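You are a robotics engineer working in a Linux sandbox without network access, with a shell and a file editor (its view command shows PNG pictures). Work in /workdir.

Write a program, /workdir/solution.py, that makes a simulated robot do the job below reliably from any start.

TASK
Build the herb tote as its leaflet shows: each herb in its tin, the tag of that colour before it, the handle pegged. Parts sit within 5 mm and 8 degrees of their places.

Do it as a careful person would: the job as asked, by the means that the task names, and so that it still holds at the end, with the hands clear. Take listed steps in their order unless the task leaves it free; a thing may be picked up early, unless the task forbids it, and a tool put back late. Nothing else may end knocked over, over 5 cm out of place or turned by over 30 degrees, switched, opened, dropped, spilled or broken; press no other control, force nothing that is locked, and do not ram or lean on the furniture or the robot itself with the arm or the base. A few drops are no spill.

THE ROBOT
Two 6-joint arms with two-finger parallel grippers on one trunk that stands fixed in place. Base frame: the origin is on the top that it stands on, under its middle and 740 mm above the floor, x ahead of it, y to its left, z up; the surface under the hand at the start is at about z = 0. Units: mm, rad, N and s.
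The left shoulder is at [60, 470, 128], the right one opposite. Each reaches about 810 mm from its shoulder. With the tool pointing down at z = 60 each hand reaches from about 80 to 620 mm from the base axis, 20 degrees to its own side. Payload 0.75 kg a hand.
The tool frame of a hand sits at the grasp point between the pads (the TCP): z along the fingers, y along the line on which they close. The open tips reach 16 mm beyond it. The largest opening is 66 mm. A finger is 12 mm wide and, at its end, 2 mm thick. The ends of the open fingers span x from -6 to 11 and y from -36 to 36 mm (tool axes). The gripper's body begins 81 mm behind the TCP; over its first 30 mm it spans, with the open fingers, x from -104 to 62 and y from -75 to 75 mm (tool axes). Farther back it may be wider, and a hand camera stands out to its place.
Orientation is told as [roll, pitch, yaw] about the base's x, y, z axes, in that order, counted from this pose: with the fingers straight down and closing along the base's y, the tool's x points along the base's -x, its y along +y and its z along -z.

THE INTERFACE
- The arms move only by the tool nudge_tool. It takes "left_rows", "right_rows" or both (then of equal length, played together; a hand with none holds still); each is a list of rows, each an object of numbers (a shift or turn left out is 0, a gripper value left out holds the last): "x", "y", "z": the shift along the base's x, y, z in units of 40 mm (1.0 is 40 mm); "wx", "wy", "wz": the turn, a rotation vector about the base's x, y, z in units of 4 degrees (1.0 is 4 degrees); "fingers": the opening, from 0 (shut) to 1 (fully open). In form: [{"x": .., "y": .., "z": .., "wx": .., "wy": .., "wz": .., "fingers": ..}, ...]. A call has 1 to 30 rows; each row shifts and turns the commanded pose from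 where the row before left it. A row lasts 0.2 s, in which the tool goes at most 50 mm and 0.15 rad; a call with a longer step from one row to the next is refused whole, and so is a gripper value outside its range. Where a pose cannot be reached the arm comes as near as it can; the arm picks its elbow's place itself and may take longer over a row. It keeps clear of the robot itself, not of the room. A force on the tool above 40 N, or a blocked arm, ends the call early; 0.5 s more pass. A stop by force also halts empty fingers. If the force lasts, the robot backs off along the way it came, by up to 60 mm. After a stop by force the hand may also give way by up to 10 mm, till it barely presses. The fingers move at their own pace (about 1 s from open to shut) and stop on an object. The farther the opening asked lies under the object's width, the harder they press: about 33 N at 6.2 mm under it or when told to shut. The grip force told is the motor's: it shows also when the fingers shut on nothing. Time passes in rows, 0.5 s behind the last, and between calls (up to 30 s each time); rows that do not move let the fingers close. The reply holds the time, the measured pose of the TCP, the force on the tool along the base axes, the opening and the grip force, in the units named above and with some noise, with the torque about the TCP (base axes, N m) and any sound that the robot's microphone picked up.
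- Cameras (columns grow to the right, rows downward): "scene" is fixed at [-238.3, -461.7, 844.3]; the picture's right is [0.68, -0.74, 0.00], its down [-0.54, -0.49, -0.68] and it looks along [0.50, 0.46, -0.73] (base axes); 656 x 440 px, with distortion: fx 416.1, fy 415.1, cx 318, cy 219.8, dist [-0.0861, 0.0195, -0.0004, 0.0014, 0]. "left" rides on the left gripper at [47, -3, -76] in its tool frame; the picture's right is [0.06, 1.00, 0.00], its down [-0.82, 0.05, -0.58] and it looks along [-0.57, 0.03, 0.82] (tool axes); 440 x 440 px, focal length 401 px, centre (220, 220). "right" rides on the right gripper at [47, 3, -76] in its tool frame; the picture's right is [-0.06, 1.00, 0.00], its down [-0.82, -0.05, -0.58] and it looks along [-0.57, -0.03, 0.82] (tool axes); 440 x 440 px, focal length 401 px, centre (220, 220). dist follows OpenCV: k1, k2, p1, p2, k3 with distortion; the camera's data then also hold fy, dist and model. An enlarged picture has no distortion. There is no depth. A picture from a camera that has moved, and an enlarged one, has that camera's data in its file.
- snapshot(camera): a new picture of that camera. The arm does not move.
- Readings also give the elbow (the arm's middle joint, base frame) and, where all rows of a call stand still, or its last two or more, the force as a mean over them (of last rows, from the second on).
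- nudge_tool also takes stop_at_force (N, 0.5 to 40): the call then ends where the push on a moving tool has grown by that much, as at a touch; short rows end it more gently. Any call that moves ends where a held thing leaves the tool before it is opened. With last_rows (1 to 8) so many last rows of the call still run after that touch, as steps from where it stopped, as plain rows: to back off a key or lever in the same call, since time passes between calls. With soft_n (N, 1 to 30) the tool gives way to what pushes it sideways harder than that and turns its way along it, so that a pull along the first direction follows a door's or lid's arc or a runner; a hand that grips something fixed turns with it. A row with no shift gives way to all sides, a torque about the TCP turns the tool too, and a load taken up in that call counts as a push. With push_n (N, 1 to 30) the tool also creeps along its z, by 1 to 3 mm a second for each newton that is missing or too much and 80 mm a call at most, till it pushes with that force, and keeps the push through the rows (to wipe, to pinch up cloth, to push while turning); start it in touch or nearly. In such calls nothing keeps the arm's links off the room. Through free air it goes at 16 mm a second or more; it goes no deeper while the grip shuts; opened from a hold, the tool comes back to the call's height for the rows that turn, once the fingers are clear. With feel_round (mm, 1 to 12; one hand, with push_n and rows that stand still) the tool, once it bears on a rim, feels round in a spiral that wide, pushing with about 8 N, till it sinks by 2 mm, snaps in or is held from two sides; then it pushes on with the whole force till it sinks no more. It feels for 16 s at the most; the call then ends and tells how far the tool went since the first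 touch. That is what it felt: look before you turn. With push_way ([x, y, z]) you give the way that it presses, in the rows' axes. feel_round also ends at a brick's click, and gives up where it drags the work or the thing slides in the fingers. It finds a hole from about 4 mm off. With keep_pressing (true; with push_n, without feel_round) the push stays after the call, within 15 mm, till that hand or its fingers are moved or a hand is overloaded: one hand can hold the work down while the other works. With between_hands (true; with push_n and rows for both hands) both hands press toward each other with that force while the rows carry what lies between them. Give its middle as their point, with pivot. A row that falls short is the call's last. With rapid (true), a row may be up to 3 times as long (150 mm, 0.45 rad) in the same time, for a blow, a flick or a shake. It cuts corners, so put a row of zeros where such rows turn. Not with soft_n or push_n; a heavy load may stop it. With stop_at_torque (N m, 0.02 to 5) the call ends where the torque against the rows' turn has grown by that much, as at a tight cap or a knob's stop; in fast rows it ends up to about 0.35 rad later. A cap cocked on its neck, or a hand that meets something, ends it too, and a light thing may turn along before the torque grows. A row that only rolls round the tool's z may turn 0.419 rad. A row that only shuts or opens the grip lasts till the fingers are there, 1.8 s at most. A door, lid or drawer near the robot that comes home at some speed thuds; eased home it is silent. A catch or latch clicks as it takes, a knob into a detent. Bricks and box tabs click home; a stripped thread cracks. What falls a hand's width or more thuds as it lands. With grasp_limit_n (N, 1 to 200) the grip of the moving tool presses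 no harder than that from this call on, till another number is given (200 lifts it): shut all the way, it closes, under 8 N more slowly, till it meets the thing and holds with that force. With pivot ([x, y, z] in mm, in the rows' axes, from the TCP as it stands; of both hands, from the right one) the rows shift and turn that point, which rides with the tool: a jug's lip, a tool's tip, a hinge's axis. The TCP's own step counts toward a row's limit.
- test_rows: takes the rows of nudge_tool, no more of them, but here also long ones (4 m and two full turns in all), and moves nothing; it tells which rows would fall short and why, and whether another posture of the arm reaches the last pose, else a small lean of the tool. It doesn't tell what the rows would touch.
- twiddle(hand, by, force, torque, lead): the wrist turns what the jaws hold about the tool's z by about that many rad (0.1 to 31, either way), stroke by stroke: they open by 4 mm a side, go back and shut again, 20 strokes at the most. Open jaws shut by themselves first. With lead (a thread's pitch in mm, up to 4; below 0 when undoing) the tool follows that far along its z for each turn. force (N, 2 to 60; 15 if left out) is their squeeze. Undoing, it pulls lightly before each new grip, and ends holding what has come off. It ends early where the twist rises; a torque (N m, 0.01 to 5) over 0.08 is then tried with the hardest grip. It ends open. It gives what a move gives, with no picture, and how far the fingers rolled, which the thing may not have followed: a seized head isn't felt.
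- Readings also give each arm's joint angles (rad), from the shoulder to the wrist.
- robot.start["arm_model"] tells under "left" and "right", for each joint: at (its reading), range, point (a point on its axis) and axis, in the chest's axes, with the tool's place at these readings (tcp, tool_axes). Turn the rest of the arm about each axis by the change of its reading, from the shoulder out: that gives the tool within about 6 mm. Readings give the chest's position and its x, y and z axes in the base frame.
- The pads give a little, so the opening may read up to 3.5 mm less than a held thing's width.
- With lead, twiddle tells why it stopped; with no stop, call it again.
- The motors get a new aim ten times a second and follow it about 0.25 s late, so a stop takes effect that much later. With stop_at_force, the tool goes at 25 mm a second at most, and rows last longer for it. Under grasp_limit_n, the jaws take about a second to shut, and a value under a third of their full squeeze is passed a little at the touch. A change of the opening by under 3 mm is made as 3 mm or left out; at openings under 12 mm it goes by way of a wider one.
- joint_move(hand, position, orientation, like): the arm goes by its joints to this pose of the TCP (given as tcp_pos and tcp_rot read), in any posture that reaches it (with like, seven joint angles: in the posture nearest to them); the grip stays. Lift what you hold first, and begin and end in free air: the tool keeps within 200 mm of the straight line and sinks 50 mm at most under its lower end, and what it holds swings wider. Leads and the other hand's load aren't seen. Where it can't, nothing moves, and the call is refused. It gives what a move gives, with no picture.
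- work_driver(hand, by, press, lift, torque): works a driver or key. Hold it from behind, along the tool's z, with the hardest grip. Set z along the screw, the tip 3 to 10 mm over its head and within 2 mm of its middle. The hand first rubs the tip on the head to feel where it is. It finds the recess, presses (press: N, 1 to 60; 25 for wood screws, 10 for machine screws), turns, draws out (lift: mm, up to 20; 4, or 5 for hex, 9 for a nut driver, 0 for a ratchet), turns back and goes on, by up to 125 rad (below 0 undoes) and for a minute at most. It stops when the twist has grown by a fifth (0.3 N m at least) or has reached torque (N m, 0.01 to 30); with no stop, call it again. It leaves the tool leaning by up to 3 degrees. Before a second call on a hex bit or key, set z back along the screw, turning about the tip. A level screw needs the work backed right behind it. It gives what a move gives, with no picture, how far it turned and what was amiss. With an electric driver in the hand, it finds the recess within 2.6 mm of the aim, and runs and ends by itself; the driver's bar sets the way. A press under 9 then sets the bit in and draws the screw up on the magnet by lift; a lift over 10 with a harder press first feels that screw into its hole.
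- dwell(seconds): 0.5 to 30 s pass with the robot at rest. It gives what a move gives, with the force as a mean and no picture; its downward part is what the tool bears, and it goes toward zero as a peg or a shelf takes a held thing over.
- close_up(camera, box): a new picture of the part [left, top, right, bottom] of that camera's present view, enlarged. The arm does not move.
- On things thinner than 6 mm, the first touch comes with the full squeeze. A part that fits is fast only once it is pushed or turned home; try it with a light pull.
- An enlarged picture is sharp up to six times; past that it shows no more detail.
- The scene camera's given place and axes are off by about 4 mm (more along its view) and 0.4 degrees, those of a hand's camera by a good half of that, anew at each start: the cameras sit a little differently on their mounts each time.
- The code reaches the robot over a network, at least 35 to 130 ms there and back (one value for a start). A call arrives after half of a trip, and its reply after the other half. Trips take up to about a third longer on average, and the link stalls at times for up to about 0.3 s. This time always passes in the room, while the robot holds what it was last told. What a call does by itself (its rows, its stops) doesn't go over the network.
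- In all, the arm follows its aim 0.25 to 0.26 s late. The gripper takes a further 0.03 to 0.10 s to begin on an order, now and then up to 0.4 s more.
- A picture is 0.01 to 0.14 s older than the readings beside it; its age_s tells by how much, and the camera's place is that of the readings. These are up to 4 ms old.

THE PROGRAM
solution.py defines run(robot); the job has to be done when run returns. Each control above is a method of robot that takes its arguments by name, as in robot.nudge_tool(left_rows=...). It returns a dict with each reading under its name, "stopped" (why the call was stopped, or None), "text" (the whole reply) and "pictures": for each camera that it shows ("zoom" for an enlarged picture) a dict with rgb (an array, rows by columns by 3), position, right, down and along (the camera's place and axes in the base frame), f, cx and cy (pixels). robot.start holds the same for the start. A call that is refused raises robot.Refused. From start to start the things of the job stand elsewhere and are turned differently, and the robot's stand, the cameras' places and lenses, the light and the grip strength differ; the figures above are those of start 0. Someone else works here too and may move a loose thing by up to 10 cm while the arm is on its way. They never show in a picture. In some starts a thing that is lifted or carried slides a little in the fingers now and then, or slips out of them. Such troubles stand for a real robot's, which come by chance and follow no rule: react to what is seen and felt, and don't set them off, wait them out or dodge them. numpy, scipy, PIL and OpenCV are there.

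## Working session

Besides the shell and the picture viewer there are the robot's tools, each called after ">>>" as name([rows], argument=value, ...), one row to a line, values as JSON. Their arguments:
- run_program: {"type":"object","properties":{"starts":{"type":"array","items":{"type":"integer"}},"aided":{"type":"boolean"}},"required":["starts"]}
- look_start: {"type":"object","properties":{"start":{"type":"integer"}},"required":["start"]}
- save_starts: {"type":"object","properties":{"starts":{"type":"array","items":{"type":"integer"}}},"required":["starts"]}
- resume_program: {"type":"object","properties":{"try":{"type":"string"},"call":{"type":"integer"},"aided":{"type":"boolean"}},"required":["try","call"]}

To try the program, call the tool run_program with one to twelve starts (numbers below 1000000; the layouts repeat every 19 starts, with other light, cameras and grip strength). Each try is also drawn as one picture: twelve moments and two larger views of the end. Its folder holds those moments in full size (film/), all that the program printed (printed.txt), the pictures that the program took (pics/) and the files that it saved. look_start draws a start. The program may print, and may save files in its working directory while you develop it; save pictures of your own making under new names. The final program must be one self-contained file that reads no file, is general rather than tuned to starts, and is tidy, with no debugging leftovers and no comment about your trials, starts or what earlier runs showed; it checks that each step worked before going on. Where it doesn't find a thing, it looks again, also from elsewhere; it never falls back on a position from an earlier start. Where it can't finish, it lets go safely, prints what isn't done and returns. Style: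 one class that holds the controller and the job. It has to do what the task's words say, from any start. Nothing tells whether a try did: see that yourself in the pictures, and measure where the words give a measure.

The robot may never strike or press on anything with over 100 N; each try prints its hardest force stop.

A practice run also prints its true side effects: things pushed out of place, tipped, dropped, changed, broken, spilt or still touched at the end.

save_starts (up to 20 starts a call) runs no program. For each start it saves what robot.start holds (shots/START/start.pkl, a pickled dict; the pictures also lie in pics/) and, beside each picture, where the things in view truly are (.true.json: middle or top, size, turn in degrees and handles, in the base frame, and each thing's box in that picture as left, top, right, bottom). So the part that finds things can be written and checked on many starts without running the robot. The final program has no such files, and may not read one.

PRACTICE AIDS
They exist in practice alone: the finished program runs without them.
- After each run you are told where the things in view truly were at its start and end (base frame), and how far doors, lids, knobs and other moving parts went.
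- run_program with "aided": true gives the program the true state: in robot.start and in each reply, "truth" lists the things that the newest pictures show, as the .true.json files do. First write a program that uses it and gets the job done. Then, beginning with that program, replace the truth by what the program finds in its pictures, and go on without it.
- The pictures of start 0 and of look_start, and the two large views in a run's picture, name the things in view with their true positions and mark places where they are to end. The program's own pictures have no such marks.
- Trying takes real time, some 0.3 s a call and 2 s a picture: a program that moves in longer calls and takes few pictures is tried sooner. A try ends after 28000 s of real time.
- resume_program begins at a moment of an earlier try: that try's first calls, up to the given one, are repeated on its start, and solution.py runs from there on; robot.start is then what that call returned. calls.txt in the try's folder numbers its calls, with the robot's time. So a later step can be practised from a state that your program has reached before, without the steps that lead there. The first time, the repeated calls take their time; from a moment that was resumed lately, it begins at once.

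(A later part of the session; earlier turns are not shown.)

```bash
cd /workdir; cat src/17_colours.py src/18_grasps.py src/19_places.py src/20_arm.py
```

```text
# -------------------------------------------------------------------- the colours

# Logarithms of brightness against the table, of red over green and of blue over green; then their spreads:
# of the brightness, of the colour's strength, of its hue.
PALETTE = {"table": (-0.05, 0.055, -0.06, 0.23, 0.045, 0.028), "black": (-1.0, -0.02, 0.03, 0.5, 0.07, 0.07),
           "white": (0.65, 0.015, -0.03, 0.25, 0.04, 0.03), "pine": (0.25, 0.21, -0.32, 0.4, 0.08, 0.028),
           "brown": (-0.05, 0.31, -0.34, 0.4, 0.09, 0.028), "green": (0.25, -0.16, -0.2, 0.4, 0.06, 0.04),
           "red": (-0.2, 0.98, -0.08, 0.35, 0.22, 0.07), "blue": (0.2, -0.31, 0.3, 0.45, 0.11, 0.06),
           "pink": (0.3, 0.43, 0.19, 0.45, 0.13, 0.05), "yellow": (0.2, 0.13, -0.92, 0.45, 0.22, 0.06),
           "soil": (-1.0, 0.16, -0.15, 0.28, 0.07, 0.05), "basil": (-0.65, -0.57, -1.2, 0.4, 0.22, 0.08),
           "sage": (-0.85, 0.18, 0.37, 0.4, 0.11, 0.06), "chives": (-0.55, -0.42, -0.62, 0.4, 0.17, 0.06),
           "blossom": (0.15, 0.3, 0.28, 0.4, 0.1, 0.04), "parsley": (-1.25, -0.62, -0.74, 0.35, 0.22, 0.1),
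           "lemon": (0.75, -0.01, -0.5, 0.22, 0.14, 0.04)}
PAPER = 230.0
CELL, LIGHT_CELL = 2.5, 20.0
TABLE_LOW, TABLE_HIGH = np.array([-40.0, -620.0]), np.array([720.0, 760.0])
PARKING = ((40, -470), (540, 470))  # the table is sure to reach from one arm's foot to the other's


# -------------------------------------------------------------------- the ways to hold a part

def pinch(points, axis, width, bite, cost=0.0, round_one=False):
    """Tool poses, in a part's frame, that close along an axis on these points, the tips `bite` beyond them."""
    side = np.cross(axis, Z if axis[2] == 0 else X)
    turns = about(axis, np.radians(np.arange(0, 360, 15 if round_one else 10))) @ np.c_[side, axis, np.cross(side, axis)]
    turns = about(Z, np.radians(np.arange(0, 360, 15)))[:, None] @ turns if round_one else [turns, turns * [-1, -1, 1]]
    tools = np.vstack([pose(point, np.reshape(turns, (-1, 3, 3))) @ pose((-2.5, 0, bite - TIP)) for point in points])
    return Record(tool=tools, width=np.full(len(tools), float(width)), cost=np.full(len(tools), cost))


def skewed(frame, skew):
    """A part's pose, rolled about its length and raised enough for the lower finger to stay off the table."""
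    return pose(16 * abs(skew) * Z) @ frame @ pose(rotation=about(X, skew))


def hand_balls(opening, load=None):
    """The gripper, and the dots of what it carries, as balls in the tool's frame."""
    fingers = FINGER_DOTS + opening / 2 * Y
    dots = np.vstack([fingers, fingers * [1, -1, 1]] + ([] if load is None else [load]))
    return np.vstack([np.c_[dots, np.zeros(len(dots))], HAND_BALLS + [0, 0, 0, 2]])


def hand_solids(tool, opening):
    fingers = [tool @ pose(side * min(opening, FULL_OPENING) / 2 * Y, np.diag([1, side, 1])) for side in (1, -1)]
    return ([(None, tool, solid) for link, solid in ARM_SOLIDS if link == 5]
            + [(None, finger, solid) for finger in fingers for solid in FINGER])


def hand_gaps(world, tools, openings, enough=12.0):
    """The least distance of the gripper from a world, for each tool pose with its opening."""
    result = np.zeros(len(tools))
    for opening in np.unique(openings):
        balls, chosen = hand_balls(min(opening, FULL_OPENING)), openings == opening
        result[chosen] = gaps(world, apply(tools[chosen], balls[:, :3]), balls[:, 3], enough)
    return result


@functools.cache
def grasps_of(kind):
    """All grasps of a part that the gripper can take without touching it elsewhere.

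    On their way the fingers have to clear a span, over a depth: more than the width where leaves are in between.
    """
    grasps = joined(PINCHES[kind.split()[-1]])
    grasps.span = np.maximum(grasps.width, 50.0 * (kind in HERBS))
    grasps.depth = np.full(len(grasps.width), 50.0 * (kind in HERBS))
    for back, wider, least in ((0, 1, -1), (0, 10, 1.5), (3, 10, 1.5), (8, 10, 1.5), (20, 10, 1.5), (STANDOFF, 66, 4)):
        gap = hand_gaps(SHAPES[kind].bulk, grasps.tool @ pose(-back * Z), grasps.span + wider, 5)
        grasps = chosen_rows(grasps, gap > least)
    return grasps


STANDOFF, RETREAT, LIFT, HOVER = 55.0, 45.0, 40.0, 14.0
PLAYS, RELEASE = (16.0, 8.0), 6.0  # how much wider than a part the fingers open to take it, and to let it go
LEAVES_GIVE = (4.0, 8.0)  # a potted herb yields so far to a hand that brushes it: easily, and at the most
SKEW = 0.2  # the handle rolls into line with fingers that come at it so much askew
HANDOVER, STOPOVER = 4.0, 10.0  # their costs, against those of awkward postures and narrow gaps
PINCHES = {
    "holder": [pinch([8 * Z], X, 8.8, 5), pinch([(x, 0, 8) for x in (-64, 64)], X, 8.8, 5, 3)],
    "board": [pinch([211 * Z], X, 12, 7, 0.5), pinch([165 * Z], X, 12, 12), pinch([120 * Z], X, 12, 8, 0.5),
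              pinch([202 * Z], Y, 42, 9, 1)],
    "tin": [pinch([68 * Z, 50 * Z], Y, 52, 9, round_one=True), pinch([25 * Z], Y, 52, 9, 1, True)],
    "slat": [pinch([(x, 0, 30)], Y, 8, bite, abs(x) / 20 + 1.5 * (bite < 6))
             for x in (-64, -8, 0, 8, 64) for bite in (4, 7)] + [pinch([(x, 0, 17) for x in (-70, 0, 70)], Z, 34, 2, 2)],
    "handle": [pinch([(x, 0, 0)], axis, width, 6, abs(x) / 30) for x in (-70, -35, 0, 35, 70)
               for axis, width in ((Y, 18), (Z, 14))],
    "peg": [pinch([33 * Z], Y, 14, 6, round_one=True), pinch([34.5 * Z], Y, 14, 4, 1, True), pinch([26 * Z], Y, 14, 5, 1, True),
            pinch([12 * Z], Y, 6.9, 5, 2, True)],
    "tag": [pinch([(0, -1.5, z) for z in (-12, 0, 12)], X, 44, 6), pinch([(0, -1.5, 13.5), (0, -1.5, -14)], Y, 3, 4.5, 1),
            pinch([(x, -1.5, z) for x in (-17, 17) for z in (-8, 11)], Y, 3, 4, 2),
            pinch([(x, -1.5, 0) for x in (-13, 0, 13)], Z, 38, 6, 0.5), pinch([(0, 11, -2)], X, 24, 5, 1)]}
PINCHES.update(dict.fromkeys(HERBS, [pinch([67 * Z], Y, 43.5, 7, round_one=True), pinch([56 * Z], Y, 43, 8, 0.5, True),
                                     pinch([28 * Z], Y, 41, 8, 1, True)]))
GRIP = {"tin": 20, **dict.fromkeys(HERBS, 13)}  # the squeeze in N for what is soft


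# -------------------------------------------------------------------- the leaflet

def stage(spots, mouths, end, hover, back=Z, start=np.eye(4), board=None):
    """A straight push, against the direction `back`, of a part whose spots have to fit into openings.

    Distances count from the pose `start`: the part waits at `hover`, meets an opening at each mouth and stops at `end`.
    An opening in an end board gives way, as that board can lean.
    """
    return Record(spots=np.array(spots, float), mouths=mouths, end=end, hover=hover, back=back, start=start, board=board)


def way_in(stages, cost=0.0):
    moves = [each.start @ pose(distance * each.back) for each in stages
             for distance in (each.hover, each.mouths[0], (each.mouths[0] + each.end) / 2, each.end)]
    return Record(stages=stages, moves=np.array([pose(35 * Z) @ moves[0]] + moves), cost=cost)


def lowering(spots, mouths, drops):
    """The ways of a part that goes straight down and may be let go at any of these heights."""
    return [way_in([stage(spots, mouths, drop, mouths[0] + HOVER)], 0.15 * (drop - drops[0])) for drop in drops]


def threading(end):
    """The handle goes slanted over one board into the other's hole, is levelled, and is drawn back into the first."""
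    hole = pose((end * SLOT_X, 0, 1.25))
    slanted = hole @ pose(rotation=about(Y, end * SLANT)) @ pose(-end * SLOT_X * X)
    return way_in([stage([end * 182 * X], (38.5,), -50, 50, -end * X, slanted, BOARDS[end > 0]),
                   stage([-end * 182 * X, end * 100 * X], (38.5,), 0, 50, end * X, pose(1.25 * Z), BOARDS[end < 0])])


def fitting(base, at, play, turns, ways, feature=(0, 0, 0)):
    """Where a part belongs: at a spot of its base, or midway between the same feature of two bases.

    It has so much play there, and looks the same after any of the turns.
    """
    return Record(base=base, at=np.array(at, float), play=play, turns=pose(rotation=turns), ways=ways,
                  feature=np.array(feature, float))


SLANT, STROKES = 0.125, (9, -9, 8, -7, 4, -2, 0)  # how the handle is tilted to thread it, and worked to centre it
PEG_HOLES = np.outer((-PEG_X, PEG_X), X)
ONE_WAY, TWO_WAYS, ANY_WAY = (about(Z, np.arange(count) * 2 * np.pi / count) for count in (1, 2, 24))
BOARDS, SLATS, PEGS = ((kind + " 1", kind + " 2") for kind in ("board", "slat", "peg"))
TINS, TAGS = (tuple(colour + kind for colour in COLOURS) for kind in (" tin", " tag"))
STEPS = (("holder",), BOARDS, TINS, HERBS, SLATS, TAGS, ("handle", PEGS[0], "handle", PEGS[1]))
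PLACES = {"holder": fitting(("floor",), DECK * Z, 1, TWO_WAYS, lowering(box((-120, 120), (-41, 41), (0,)), (22,), (0, 3)))}
for name, x in zip(BOARDS, (-SLOT_X, SLOT_X)):
    PLACES[name] = fitting(("floor",), (x, 0, DECK), 0.5, TWO_WAYS, lowering([-25 * Y, 25 * Y], (22,), (0,)))
for name, x in zip(TINS, TIN_X):
    PLACES[name] = fitting(("holder",), x * X, 1.5, ANY_WAY, lowering([0 * Z], (16,), (0, 6)))
for name, tin in zip(HERBS, TINS):
    PLACES[name] = fitting((tin,), 4 * Z, 1.5, ANY_WAY, lowering([0 * Z], (76,), (20, 26, 34, 44)))
for name, y in zip(SLATS, (SLAT_Y, -SLAT_Y)):
    PLACES[name] = fitting(BOARDS, -12 * Z, 0.5, TWO_WAYS,
                           lowering([(x, 0, 8) for x in (-SLOT_X, SLOT_X)], (32.5, 20.5), (0, 8, 14)), (0, y, NOTCH_Z))
for name, x in zip(TAGS, TIN_X):
    PLACES[name] = fitting(("slat 2",), (x, -5.25, 32.2), 1.2, ONE_WAY, lowering([(0, 5, -10)], (21, 13), (0, 5)))
PLACES["handle"] = fitting(BOARDS, -1.25 * Z, 0.8, np.vstack([TWO_WAYS, TWO_WAYS @ about(X, np.pi)]),
                           [threading(-1), threading(1)], HOLE_Z * Z)
for name, x in zip(PEGS, (-PEG_X, PEG_X)):
    PLACES[name] = fitting(("handle",), (x, 0, -15), 0.6, ANY_WAY, lowering([0 * Z], (22,), (0, 5, 10, 14)))
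SEARCH_ORDER = BOARDS + SLATS + ("holder", "handle", "stand", "rack", "rail") + TINS + HERBS + TAGS + PEGS
class ToteBuilder:
    """The controller and the job."""

    def __init__(self, robot):
        self.robot, self.mishaps = robot, (RuntimeError, ValueError, IndexError, robot.Refused)
        self.random = np.random.default_rng(0)
        self.offset = {hand: np.zeros(6) for hand in HANDS}
        self.shift = {hand: np.zeros(3) for hand in HANDS}
        self.shoulder = dict(SHOULDER)
        self.told, self.read, self.width, self.aim = {}, {}, {}, {}
        self.take_readings(robot.start)
        self.way = {hand: np.zeros(6) for hand in HANDS}
        for hand in HANDS:
            self.aim[hand] = self.read[hand] + self.lead(hand, self.read[hand], np.zeros(6))
        self.parts, self.held, self.troubles, self.room, self.built = {}, {}, {}, [], []
        self.give = LEAVES_GIVE[0]
        self.given_mount = {"scene": np.eye(4)}
        for hand in HANDS:
            self.given_mount[hand] = inverse(self.tool(hand)) @ self.given_pose(robot.start["pictures"][hand])
        self.mount = dict(self.given_mount)
        self.lens = {camera: robot.start["pictures"][camera] for camera in self.mount}

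    # ---------------------------------------------------------------- kinematics

    def links(self, hand, q):
        """The frames of turret, upper arm, forearm, wrist fork, wrist and tool."""
        shifts = (self.shoulder[hand], 0 * Z, UPPER_ARM, FOREARM * Z, 0 * Z, HAND_LENGTH * Z)
        frames = []
        for index, (shift, axis) in enumerate(zip(shifts, (Z, Y, Y, Z, Y, Z))):
            joint = pose(shift, about(axis, q[..., index]))
            frames.append(frames[-1] @ joint if frames else joint)
        return frames

    def tool(self, hand, q=None):
        return self.links(hand, self.joints(hand) if q is None else q)[-1]

    def motors(self, hand, told):
        return self.solve(hand, pose(self.shift[hand] + self.shoulder[hand] - SHOULDER[hand]) @ told)

    def joints(self, hand):
        return self.read[hand] + self.offset[hand]

    def solve(self, hand, tool):
        """The joint angles for tool poses; a pose beyond reach gives a stretched arm."""
        wrist = tool[..., :3, 3] - HAND_LENGTH * tool[..., :3, 2] - self.shoulder[hand]
        upper, crook = np.linalg.norm(UPPER_ARM), np.arctan2(UPPER_ARM[0], UPPER_ARM[2])
        cosine = ((wrist ** 2).sum(-1) - upper ** 2 - FOREARM ** 2) / (2 * upper * FOREARM)
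        bend = np.arccos(np.clip(cosine, -1, 1))
        turret = np.arctan2(wrist[..., 1], wrist[..., 0])
        lean = np.arctan2(np.hypot(wrist[..., 0], wrist[..., 1]), wrist[..., 2])
        lean = lean - np.arctan2(FOREARM * np.sin(bend), upper + FOREARM * np.cos(bend))
        rest = about(Y, -lean - bend) @ about(Z, -turret) @ tool[..., :3, :3]
        return np.stack([turret, lean - crook, bend + crook,
                         np.arctan2(rest[..., 1, 2], rest[..., 0, 2]),
                         np.arccos(np.clip(rest[..., 2, 2], -1, 1)),
                         np.arctan2(rest[..., 2, 1], -rest[..., 2, 0])], -1)

    def leeway(self, hand, q):
        """How far the joints are from their nearest limit, or the wrist from the turret's axis; negative beyond it."""
        read, lean = q - self.offset[hand], q[..., 1]
        outreach = UPPER_ARM[0] * np.cos(lean) + UPPER_ARM[2] * np.sin(lean) + FOREARM * np.sin(lean + q[..., 2])
        return np.minimum(np.minimum(read - JOINT_LOW, JOINT_HIGH - read).min(-1), (outreach - 80) / 400)

    def jacobian(self, hand, q, point):
        frames = self.links(hand, q)
        axes = np.array([frame[:3, k] for frame, k in zip(frames, (2, 1, 1, 2, 1, 2))])
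        origins = np.array([frame[:3, 3] for frame in frames])
        return np.hstack([np.cross(axes, point - origins), axes]).T

    def lead(self, hand, q, way):
        """By how much the aim has to lead the joints while they move that way."""
        frames = self.links(hand, q)
        elbow, wrist, tool = frames[2][..., :3, 3], frames[3][..., :3, 3], frames[5]
        masses = ((0.8, 0.3 * SHOULDER[hand] + 0.7 * elbow, 1), (0.32, 0.67 * elbow + 0.33 * wrist, 2),
                  (0.41, 0.2 * elbow + 0.8 * wrist, 3),
                  (0.9, wrist + 85 * tool[..., :3, 2] - 12 * tool[..., :3, 0], 5))
        load = np.zeros(q.shape)
        for joint, (frame, k) in enumerate(zip(frames, (2, 1, 1, 2, 1, 2))):
            moment = sum(mass * (at - frame[..., :3, 3]) for mass, at, last in masses if last >= joint)
            load[..., joint] = 9.81e-3 * (moment[..., 0] * frame[..., 1, k] - moment[..., 1] * frame[..., 0, k])
        return SAG * load + way * (PLAY + PLAY_GAIN * np.abs(load))

    # ---------------------------------------------------------------- motion

    def call(self, name, **arguments):
        reply = getattr(self.robot, name)(**arguments)
        if "left_tcp_pos" in reply:
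            self.take_readings(reply)
        return reply

    def take_readings(self, reply):
        for hand in HANDS:
            turn = Rotation.from_euler("xyz", reply[hand + "_tcp_rot"]).as_matrix() @ np.diag([-1, 1, -1])
            self.told[hand] = pose(reply[hand + "_tcp_pos"], turn)
            self.read[hand] = self.motors(hand, self.told[hand])
            self.width[hand] = reply[hand + "_gripper_width"]

    def send(self, hand, aims):
        """Plays a list of joint aims as rows. Tells whether all of them ran."""
        start = self.aim[hand]
        chain = [start]
        for aim in aims:
            step = step_between(*self.tool(hand, np.array([chain[-1], aim])))
            count = int(max(np.linalg.norm(step[:3]) / 46, np.linalg.norm(step[3:]) / 0.14)) + 1
            chain += list(np.linspace(chain[-1], aim, count + 1)[1:])
        tools = self.tool(hand, np.array(chain))
        steps = step_between(tools[:-1], tools[1:]) / np.repeat([40, np.radians(4)], 3)
        rows = [dict(zip(("x", "y", "z", "wx", "wy", "wz"), step.tolist())) for step in steps]
        for first in range(0, len(rows), 30):
            reply = self.call("nudge_tool", **{hand + "_rows": rows[first:first + 30]})
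            if reply["stopped"] or "reach" in reply["text"]:
                self.aim[hand] = self.read[hand].copy()
                return False
        self.aim[hand] = chain[-1]
        return True

    def follow(self, hand, path, pace=36.0, learn=0.6):
        """Moves along joint waypoints, at most `pace` mm a row, making up for sag and friction."""
        points = np.vstack([self.joints(hand), path])
        steps = np.diff(points, axis=0)
        lengths = np.abs(steps) @ SWING
        lengths = np.maximum(lengths, 260 * np.abs(steps).max(1)) / pace
        marks = np.r_[0, np.cumsum(lengths + 1e-9)]
        count = int(np.ceil(marks[-1] * 1.2))
        share = np.arange(1, count + 1) / count
        along = marks[-1] * (share - 0.06 * np.sin(2 * np.pi * share))
        wanted = np.stack([np.interp(along, marks, points[:, j]) for j in range(6)], 1) - self.offset[hand]
        leads = [self.lead(hand, wanted, way) for way in (-1, 1)]
        at, aim, way, driven, aims = self.read[hand], self.aim[hand], self.way[hand], np.zeros(6, bool), []
        for q, down, up in zip(wanted, *leads):
            moving = np.abs(q - at) > 1.5e-4
            way, at = np.where(moving, np.sign(q - at), way), np.where(moving, q, at)
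            aim, driven = np.where(moving, q + np.where(way > 0, up, down), aim), driven | moving
            aims.append(aim)
        if not self.send(hand, aims + aims[-1:]):
            return False
        self.way[hand] = way
        now = self.read[hand]
        self.aim[hand] = aim + learn * driven * (now + self.lead(hand, now, way) - aim)
        return True

    def settle(self, hand, goal, points, within=0.6, tries=6, loose=0 * Z):
        """Brings points of the tool to where they are at a goal pose, moving only joints worth their friction."""
        point, squash = apply(goal, points.mean(0)), np.eye(3) - 0.85 * np.outer(loose, loose)
        levers = np.vstack([squash @ np.c_[np.eye(3), -skew(arm)] for arm in apply(goal, points) - point])
        weight = np.linalg.cholesky(levers.T @ levers / len(points) + np.diag(np.repeat([0, 200], 3))).T
        for attempt in range(tries + 1):
            q = self.joints(hand)
            error = weight @ step_between(self.tool(hand) @ pose(points.mean(0)), goal @ pose(points.mean(0)))
            if np.linalg.norm(error) < within or attempt == tries or (attempt > 1 and np.linalg.norm(error) > 5):
                break
            jacobian = weight @ self.jacobian(hand, q, point)
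            reach = np.linalg.norm(jacobian, axis=0)
            best, change = error @ error, None
            for chosen in map(np.array, itertools.product((False, True), repeat=6)):
                used = jacobian * chosen
                step = np.linalg.solve(used.T @ used + np.eye(6), used.T @ error)
                doubt = chosen * reach * np.where(step * self.way[hand] > 0, 1.0e-3, 1.4e-3)
                cost = np.sum((used @ step - error) ** 2) + doubt @ doubt
                if cost < best - 1e-9:
                    best, change = cost, step
            if change is None or not self.follow(hand, [q + change]):
                break
        return np.linalg.norm(error)

    def line(self, hand, start, end, spacing=8.0):
        """Joint waypoints along the straight way between two tool poses."""
        step = step_between(start, end)
        count = int(max(np.linalg.norm(step[:3]), 150 * np.linalg.norm(step[3:])) / spacing) + 1
        return self.solve(hand, moved(start, np.arange(1, count + 1)[:, None] / count * step))

    def glide(self, hand, goal, pace=14.0, learn=0.6):
        """Goes straight to a tool pose. The other hand makes way if it is empty."""
        path, other = self.line(hand, self.tool(hand), goal), gather(self.arm_solids(OTHER[hand]))
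        if self.clearance(hand, path, other, hand_balls(self.width[hand], self.load(hand))).min() < 14:
            self.rest(OTHER[hand])
        return self.follow(hand, path, pace, learn)

    def set_fingers(self, hand, opening, squeeze=200):
        """Opens or shuts a hand; with that many newtons at most."""
        if abs(min(opening, FULL_OPENING) - self.width[hand]) > 2:
            rows = [{"fingers": float(min(opening / FULL_OPENING, 1))}, {}, {}]
            self.call("nudge_tool", **{hand + "_rows": rows}, grasp_limit_n=squeeze)

    def relax(self, hand):
        """Takes the strain out of the joints, so that the arm neither presses nor springs away."""
        self.send(hand, [self.read[hand] + self.lead(hand, self.read[hand], np.zeros(6))] * 2)
```

```bash
cd /workdir; cat src/25_world.py src/50_plan.py
```

```text
    # ---------------------------------------------------------------- the world as solids

    def arm_solids(self, hand, q=None, opening=None):
        frames = self.links(hand, self.joints(hand) if q is None else q)
        return ([(hand, frames[link], solid) for link, solid in ARM_SOLIDS if link < 5]
                + hand_solids(frames[5], self.width[hand] if opening is None else opening))

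    @staticmethod
    def fixed_solids():
        return ([("trunk", np.eye(4), solid) for solid in TRUNK]
                + [("foot", pose(SHOULDER[hand] * [1, 1, 0]), solid) for hand in HANDS for solid in FOOT])

    def part_solids(self, without=()):
        return [(name, self.where(name), solid) for name, part in self.parts.items()
                if name not in without for solid in part.shape.solids]

    def where(self, name):
        for hand, hold in self.held.items():
            if hold.name == name:
                return self.tool(hand) @ hold.grip
        return self.parts[name].pose

    def obstacles(self, hand, without=(), other_arm=True):
        """All that this arm has to keep clear of, apart from what it holds."""
        without = list(without) + ([self.held[hand].name] if hand in self.held else [])
        room = [("room", np.eye(4), solid) for solid in [TABLE] + self.room]
        return gather(self.part_solids(without) + self.fixed_solids() + room
                      + (self.arm_solids(OTHER[hand]) if other_arm else []))

    def load(self, hand):
        hold = self.held.get(hand)
        return apply(hold.grip, self.parts[hold.name].shape.dots) if hold else None

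    def clearance(self, hand, q, world, balls, enough=25.0):
        """The least gap of the arm, at each set of joint angles, to the world and to itself."""
        frames = self.links(hand, np.atleast_2d(q))
        near = apply(frames[5], balls[:, :3])
        arm = [(apply(frames[link], part[:, :3]), part[:, 3] + 4) for link, part in ARM_BALLS[2:] if link < 5]
        points = np.concatenate([near] + [at for at, _ in arm], 1)
        gap = gaps(world, points, np.concatenate([balls[:, 3]] + [radius for _, radius in arm]), enough)
        for link, length, radius in ((1, 300, 42), (2, 235, 30)):
            local = apply(inverse(frames[link]), near)
            local[..., 2] -= np.clip(local[..., 2], 0, length)
            gap = np.minimum(gap, 3 * ((np.linalg.norm(local, axis=-1) - balls[:, 3]).min(1) - radius + 4))
        return gap

    def route(self, hand, goal, world, balls):
        """Joint waypoints to a goal through free air, or None. Trees grow from both ends, ever closer to things."""
        reach = SWING + 0.6 * max(0.0, np.linalg.norm(balls[:, :3], axis=1).max() - 150)
        ends = np.array([self.joints(hand), goal])
        at_ends, margin, lane = self.clearance(hand, ends, world, balls), 18.0, 0.0

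        def free_share(a, b):
            """How much of each straight way between two postures is free."""
            a, b = np.broadcast_arrays(a, b)
            counts, done = np.ceil(np.abs(b - a) @ reach / 18 + 1e-6), np.zeros(len(a))
            rows = np.arange(len(a))
            while len(rows):
                shares = np.minimum((done[rows, None] + np.arange(1, 7)) / counts[rows, None], 1)
                q = (a[rows, None] + shares[..., None] * (b - a)[rows, None]).reshape(-1, 6)
                beyond = np.maximum(np.abs(q[:, None] - ends) @ reach - lane, 0)
                needed = np.minimum(margin, (at_ends - 1 + 0.08 * beyond).min(1))
                steps = (self.clearance(hand, q, world, balls, margin + 1) > needed).reshape(-1, 6).cumprod(1).sum(1)
                done[rows] += steps
                rows = rows[(steps == 6) & (done[rows] < counts[rows])]
            return np.minimum(done / counts, 1)

        def grow(tree, targets):
            """Extends a tree toward targets. Gives the new nodes' numbers and how far each got."""
            near = np.linalg.norm((tree.nodes - targets[:, None]) * reach, axis=-1).argmin(1)
            shares = free_share(tree.nodes[near], targets)[:, None]
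            tree.nodes = np.vstack([tree.nodes, tree.nodes[near] + shares * (targets - tree.nodes[near])])
            tree.parents += list(near)
            return np.arange(-len(targets), 0) + len(tree.nodes), shares[:, 0]

        def branch(tree, node):
            return [tree.nodes[node]] + (branch(tree, tree.parents[node]) if node else [])

        def shortened(path):
            path, kept = np.vstack([np.linspace(a, b, 3)[:2] for a, b in zip(path, path[1:])] + [path[-1]]), [0]
            while kept[-1] < len(path) - 1:
                whole = np.flatnonzero(free_share(path[kept[-1]], path[kept[-1] + 1:]) == 1)
                kept.append(kept[-1] + 1 + whole.max(initial=0))
            return path[kept]

        trees = [Record(nodes=end[None], parents=[0]) for end in ends]
        if free_share(ends[:1], ends[1:]) == 1:
            return ends[1:]
        for turn in range(90):
            tree, other = trees[turn % 2], trees[1 - turn % 2]
            margin, lane = np.clip(21 - turn / 3, 8, 18), np.clip(6 * turn - 20, 0, 70)
            q = tree.nodes[self.random.integers(len(tree.nodes), size=30)]
            shifted = pose(self.random.normal(size=(15, 3)) * 45 + 35 * Z) @ self.tool(hand, q[:15]) @ pose(-15 * Z)
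            shifted[:2] = pose(50 * Z) @ self.tool(hand, q[0]), self.tool(hand, q[1]) @ pose(-50 * Z)
            q = np.vstack([self.solve(hand, shifted), q[15:] + self.random.normal(size=(15, 6)) * 45 / np.maximum(reach, 130)])
            q = self.random.permutation(q[self.leeway(hand, q) > 0.03])[:16]
            fresh, shares = grow(tree, q)
            fresh = fresh[np.argsort(-shares)[:8]]
            met, shares = grow(other, tree.nodes[fresh])
            if (shares == 1).any():
                path = branch(tree, fresh[shares.argmax()])[::-1] + branch(other, met[shares.argmax()])[1:]
                return shortened(shortened(path[::2 * (turn % 2) - 1])[::-1])[1:]
        return None

    def travel(self, hand, goal):
        """Goes to a set of joint angles through free air, slower where it is tight. Tells whether it got there."""
        world, balls = self.obstacles(hand), hand_balls(self.width[hand], self.load(hand))
        path = self.route(hand, goal, world, balls)
        if path is None:
            return False
        path = np.vstack([np.linspace(a, b, int(np.abs(b - a) @ SWING / 30) + 2)[1:]
                          for a, b in zip([self.joints(hand), *path], path)])
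        gap = np.pad(self.clearance(hand, path, world, balls), 2, "edge")
        return self.follow(hand, path, np.clip(1.7 * np.min([gap[k:k + len(path)] for k in range(5)], 0), 14, 40))

    # ---------------------------------------------------------------- planning

    def seat(self, name):
        """The pose in which a part belongs, as its base stands now."""
        place = PLACES[name]
        frames = [self.where(base) @ pose(place.feature) for base in place.base]
        if len(frames) == 2:
            along, middle = unit(frames[1][:3, 3] - frames[0][:3, 3]), (frames[0][:3, 3] + frames[1][:3, 3]) / 2
            across, foot = unit(np.cross(Z, along)), np.mean([self.where(base)[:3, 3] for base in place.base], 0)
            upright = middle - np.cross(across, Z) * (np.cross(across, Z) @ (middle - foot))
            frames = [pose(upright, np.c_[along, across, np.cross(along, across)])]
        return frames[0] @ pose(place.at)

    def goal(self, name):
        """The poses in which a part may end, and the ways there as moves of those poses."""
        place, seat = PLACES[name], self.seat(name)
        ways = [Record(moves=seat @ way.moves @ inverse(seat), cost=way.cost) for way in place.ways]
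        return Record(seats=seat @ place.turns, costs=np.zeros(len(place.turns)), ways=ways)

    def parking(self, name, near, count=14):
        """A goal on free patches of the table, where a part lies as it does now or, if held, as it is apt to."""
        model, world = self.parts[name].shape, self.obstacles("left", [name], other_arm=False)
        turn = spin(model.rests[-1 if name in BOARDS else 0][0]) if self.holder_of(name) else self.where(name)[:3, :3]
        dots = (model.dots[::len(model.dots) // 60 + 1] - model.middle) @ turn.T
        lift = -((model.corners - model.middle) @ turn[2]).min()
        frames = pose(self.random.uniform((*PARKING[0], lift), (*PARKING[1], lift), (2500, 3)), about(Z, np.arange(2500)))
        dots, world.planes[world.high[:, 2] <= 0, :, 3] = apply(frames, dots), 1e6
        room = gaps(world, dots, 0, 60.0) - 999 * ((dots[..., :2] < PARKING[0]) | (dots[..., :2] > PARKING[1])).any((1, 2))
        best = np.argsort(0.04 * np.linalg.norm(frames[:, :3, 3] - near, axis=1) - room)[:count]
        best = best[room[best] > 6]
        require(len(best), "there is no room to set it down")
        return Record(seats=frames[best] @ pose(rotation=turn) @ pose(-model.middle), costs=np.zeros(len(best)),
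                      ways=[Record(moves=pose(np.outer((50, 20, drop), Z)), cost=2 * drop) for drop in (0, 4)])

    def stopover(self, name):
        """A goal on the table, each seat at the cost for one hand alone to take a part from there to its place."""
        goal, grasps, costs = self.parking(name, self.seat(name)[:3, 3], 200), grasps_of(kind_of(name)), []
        seats = self.random.permutation(goal.seats)[:40]
        for hand in HANDS:
            ends = self.placings(hand, name, grasps, self.goal(name))[0] - grasps.cost
            rows = np.argsort(ends + 2 * self.random.random(len(ends)))[:100]
            costs.append([min(self.pickings(hand, name, chosen_rows(grasps, rows), seat)[0] + ends[rows]) for seat in seats])
        best = np.argsort(np.min(costs, 0))[:16]
        return Record(seats=seats[best], costs=STOPOVER + np.min(costs, 0)[best], ways=goal.ways)

    def strain(self, hand, q):
        """How awkward postures are: stretched, folded, straight at the wrist or near a limit."""
        leeway = self.leeway(hand, q)
        excess = np.stack([1.0 - q[..., 2], q[..., 2] - 2.3, 0.7 - q[..., 4], 0.6 - 2 * leeway]) / 0.3
        return np.where(leeway > 0.07, (np.maximum(excess, 0) ** 2).sum(0), np.inf)

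    def effort(self, hand, world, stops, widths):
        """What it costs to pass through stops, each given as tool poses and the fingers' play about the part."""
        postures = [self.solve(hand, tools) for tools, _ in stops]
        cost, least = np.max([self.strain(hand, q) for q in postures], 0), np.full(len(widths), 14.0)
        for q, (_, play) in zip(postures, stops):
            for width in np.unique(widths):
                rows = np.flatnonzero(np.isfinite(cost) & (widths == width) & (least > 1))
                if len(rows):
                    balls = hand_balls(min(width + play, FULL_OPENING))
                    least[rows] = np.minimum(least[rows], self.clearance(hand, q[rows], world, balls, 14))
        return np.where(least > 1, cost + 32 / np.maximum(least, 1) ** 2, np.inf)

    def workspace(self, hand, name):
        """What a hand has to keep clear of at close quarters with a part."""
        world = self.obstacles(hand, [name], other_arm=False)
        world.planes[np.isin(world.owners, [herb for herb in HERBS if herb in self.built]), :, 3] += self.give
        return world

    def pickings(self, hand, name, grasps, frame):
        """For each grasp: the cost of picking the part up that way from a pose, the fingers' play and their skew."""
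        world, costs = self.workspace(hand, name), []
        sunk = np.clip(-apply(frame, self.parts[name].shape.corners)[:, 2].min(), 0, 4)
        world.planes[world.high[:, 2] <= 0, :, 3] += sunk
        manners = [(play, 0) for play in PLAYS] + [(PLAYS[1], skew) for skew in (-SKEW, SKEW) if name == "handle"]
        for play, skew in manners:
            tools = skewed(frame, skew) @ grasps.tool
            stops = [(tools @ pose(-back * Z), play) for back in (0, 18, STANDOFF + grasps.depth[0])]
            stops.append((pose(LIFT * Z) @ tools, 0))
            costs.append(self.effort(hand, world, stops, grasps.span) + 128 / play ** 2 + 30 * abs(skew))
        return np.min(costs, 0) + grasps.cost, *np.array(manners)[np.argmin(costs, 0)].T

    def placings(self, hand, name, grasps, goal):
        """For each grasp: the cost of setting the part in its place, with the numbers of the best way and seat."""
        world, count = self.workspace(hand, name), len(grasps.tool)
        tools, widths = (goal.seats[:, None] @ grasps.tool).reshape(-1, 4, 4), np.tile(grasps.span, len(goal.seats))
        keys = (tools.reshape(-1, 16) @ np.cos(np.arange(16)) + widths).round(4)
        _, first, back = np.unique(keys, return_index=True, return_inverse=True)
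        costs = []
        for way in goal.ways:
            stops = [(way.moves[-1] @ tools[first] @ pose(-away * Z), RELEASE)
                     for away in (0, 18, RETREAT + grasps.depth[0])]
            stops += [(move @ tools[first], 0) for move in way.moves[:-1]]
            costs.append(self.effort(hand, world, stops, widths[first])[back] + way.cost + np.repeat(goal.costs, count))
        costs = np.reshape(costs, (-1, count))
        return costs.min(0) + grasps.cost, np.divmod(costs.argmin(0), len(goal.seats))

    def crowding(self, grasp, others):
        """What it costs a second hand to take each of some grasps while the first holds, and then leaves, the part."""
        poses = [(grasp.tool @ pose(-back * Z), grasp.span + RELEASE) for back in (0, 20, RETREAT)] + [(grasp.tool, grasp.width)]
        world, least = gather([entry for each in poses for entry in hand_solids(*each)]), np.full(len(others.tool), 14.0)
        dots = np.vstack([apply(tool, hand_balls(opening)[:2 * len(FINGER_DOTS), :3]) for tool, opening in poses])
        wide = others.span + PLAYS[0]
        for back, openings in [(0, others.width)] + [(back, wide) for back in (0, 12, 30, STANDOFF)]:
            tools, rows = others.tool @ pose(-back * Z), np.flatnonzero(least > 2.5)
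            least[rows] = np.minimum(least[rows], hand_gaps(world, tools[rows], openings[rows], 14))
            for opening in np.unique(openings[least > 2.5]) if back == 0 else ():
                rows = np.flatnonzero((least > 2.5) & (openings == opening))
                fingers = gather(hand_solids(np.eye(4), opening)[-2 * len(FINGER):])
                least[rows] = np.minimum(least[rows], gaps(fingers, apply(inverse(tools[rows]), dots), 0, 14))
        return np.where(least > 2.5, 70 / np.maximum(least, 1) ** 2, np.inf)

    def meeting(self, name, giver, given, taken):
        """The cost and the part's pose of the best handover between two grasps, high over the table."""
        taker, count, model = OTHER[giver], 1500, self.parts[name].shape
        turns = Rotation.random(count, random_state=2).as_matrix()
        if len(model.outline) and model.size[0] > 30:
            turns = spin(self.random.normal(size=(count, 3)) * (0.25, 0.25, 0)) @ about(Z, np.arange(count))
        middle = (given.tool[:3, 3] + taken.tool[:3, 3]) / 2
        frames = pose(self.random.uniform((200, -110, 270), (420, 110, 430), (count, 3)), turns) @ pose(-middle)
        stops = [(hand, frames @ grasp.tool @ pose(-back * Z)) for hand, grasp in ((giver, given), (taker, taken))
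                 for back in (0, STANDOFF)]
        postures = [self.solve(hand, tools) for hand, tools in stops]
        cost = sum(self.strain(hand, q) for (hand, _), q in zip(stops, postures)) / 2
        cost += 6 * np.linalg.norm(((model.middle - middle) @ turns.transpose(0, 2, 1))[:, :2], axis=1) / 100
        world = self.obstacles(giver, [name], other_arm=False)
        for k in np.argsort(cost)[:25]:
            if not np.isfinite(cost[k]):
                break
            load = apply(inverse(given.tool), model.dots)
            links = gather(self.arm_solids(giver, postures[0][k])[:7] + self.arm_solids(giver, postures[1][k])[:7])
            taking = np.array([postures[2][k], postures[3][k]])
            if min(self.clearance(giver, postures[0][k], world, hand_balls(given.width, load)).min(),
                   self.clearance(taker, taking, world, hand_balls(FULL_OPENING)).min(),
                   self.clearance(taker, taking, links, hand_balls(FULL_OPENING)).min()) > 20:
                return cost[k], frames[k]
        return np.inf, None

    def best_few(self, costs, count):
        """The cheapest rows, with chance deciding between much alike ones."""
        rows = np.argsort(costs + 0.7 * self.random.random(len(costs)))[:count]
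        return rows[np.isfinite(costs[rows])]

    def plan(self, name, goal):
        """The cheapest chain of (hand, grasp) that takes a part from where it is to its goal, or one of infinite cost."""
        grasps, holder = grasps_of(kind_of(name)), self.holder_of(name)
        ends = {hand: self.placings(hand, name, grasps, goal)[0] for hand in HANDS}
        chains = []
        for hand in [holder] if holder else HANDS:
            if holder:
                firsts, costs = self.present_grasp(hand), np.zeros(1)
                last = self.placings(hand, name, firsts, goal)[0]
            else:
                firsts, last = Record(**vars(grasps)), ends[hand] - grasps.cost
                costs, firsts.play, firsts.skew = self.pickings(hand, name, grasps, self.where(name))
            k = np.argmin(costs + last)
            chains.append(Record(cost=costs[k] + last[k], steps=[(hand, chosen_rows(firsts, k))], done=True))
            chains += [Record(cost=costs[k], steps=[(hand, chosen_rows(firsts, k))], done=False)
                       for k in self.best_few(costs, 8)]
        best = min((chain for chain in chains if chain.done), key=lambda chain: chain.cost)
        chains = [chain for chain in chains if not chain.done]
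        for _ in range(2):
            finished, onward = [], []
            for chain in sorted(chains, key=lambda chain: chain.cost)[:24]:
                taker = OTHER[chain.steps[-1][0]]
                if chain.cost + HANDOVER + min(ends[hand].min() for hand in HANDS) >= best.cost:
                    break
                rows = np.r_[self.best_few(ends[taker], 90), self.best_few(0.15 * grasps.cost, 70)]
                crowding = chain.cost + HANDOVER + self.crowding(chain.steps[-1][1], chosen_rows(grasps, rows))
                for group, costs in ((finished, crowding + ends[taker][rows]), (onward, crowding + grasps.cost[rows])):
                    group += [Record(cost=costs[k], steps=chain.steps + [(taker, chosen_rows(grasps, rows[k]))])
                              for k in self.best_few(costs, 4)]
            for chain in sorted(finished, key=lambda chain: chain.cost)[:20]:
                chain.meetings = []
                for (giver, given), (_, taken) in zip(chain.steps, chain.steps[1:]):
                    cost, frame = self.meeting(name, giver, given, taken) if chain.cost < best.cost else (0, None)
                    chain.cost, chain.meetings = chain.cost + cost, chain.meetings + [frame]
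                best = chain if chain.cost < best.cost else best
            chains = onward
        best.goal = goal
        return best

    def next_leg(self, name):
        """The best chain toward a part's place: all the way, or to a stopover on the table."""
        for self.give in LEAVES_GIVE:
            chain = self.plan(name, self.goal(name))
            chain.final = True
            if not self.holder_of(name) and chain.cost > STOPOVER + 6:
                detour = self.plan(name, self.stopover(name))
                chain, detour.final = min(chain, detour, key=lambda each: each.cost), False
            if chain.cost < 30:
                break
        return chain

    def pair_up(self, names):
        """Lets two like parts trade their places in the tote if that makes them easier to put in."""
        costs = []
        for _ in range(2):
            costs.append(sum(min(self.plan(name, self.goal(name)).cost, 30) for name in names))
            self.parts.update(zip(names, [self.parts[name] for name in names[::-1]]))
        if costs[1] < costs[0]:
            self.parts.update(zip(names, [self.parts[name] for name in names[::-1]]))

    def holder_of(self, name):
        return next((hand for hand, hold in self.held.items() if hold.name == name), None)

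    def present_grasp(self, hand):
        hold = self.held[hand]
        return Record(tool=inverse(hold.grip)[None], cost=np.zeros(1),
                      **{key: np.array([getattr(hold.grasp, key)]) for key in ("width", "span", "depth")})
```

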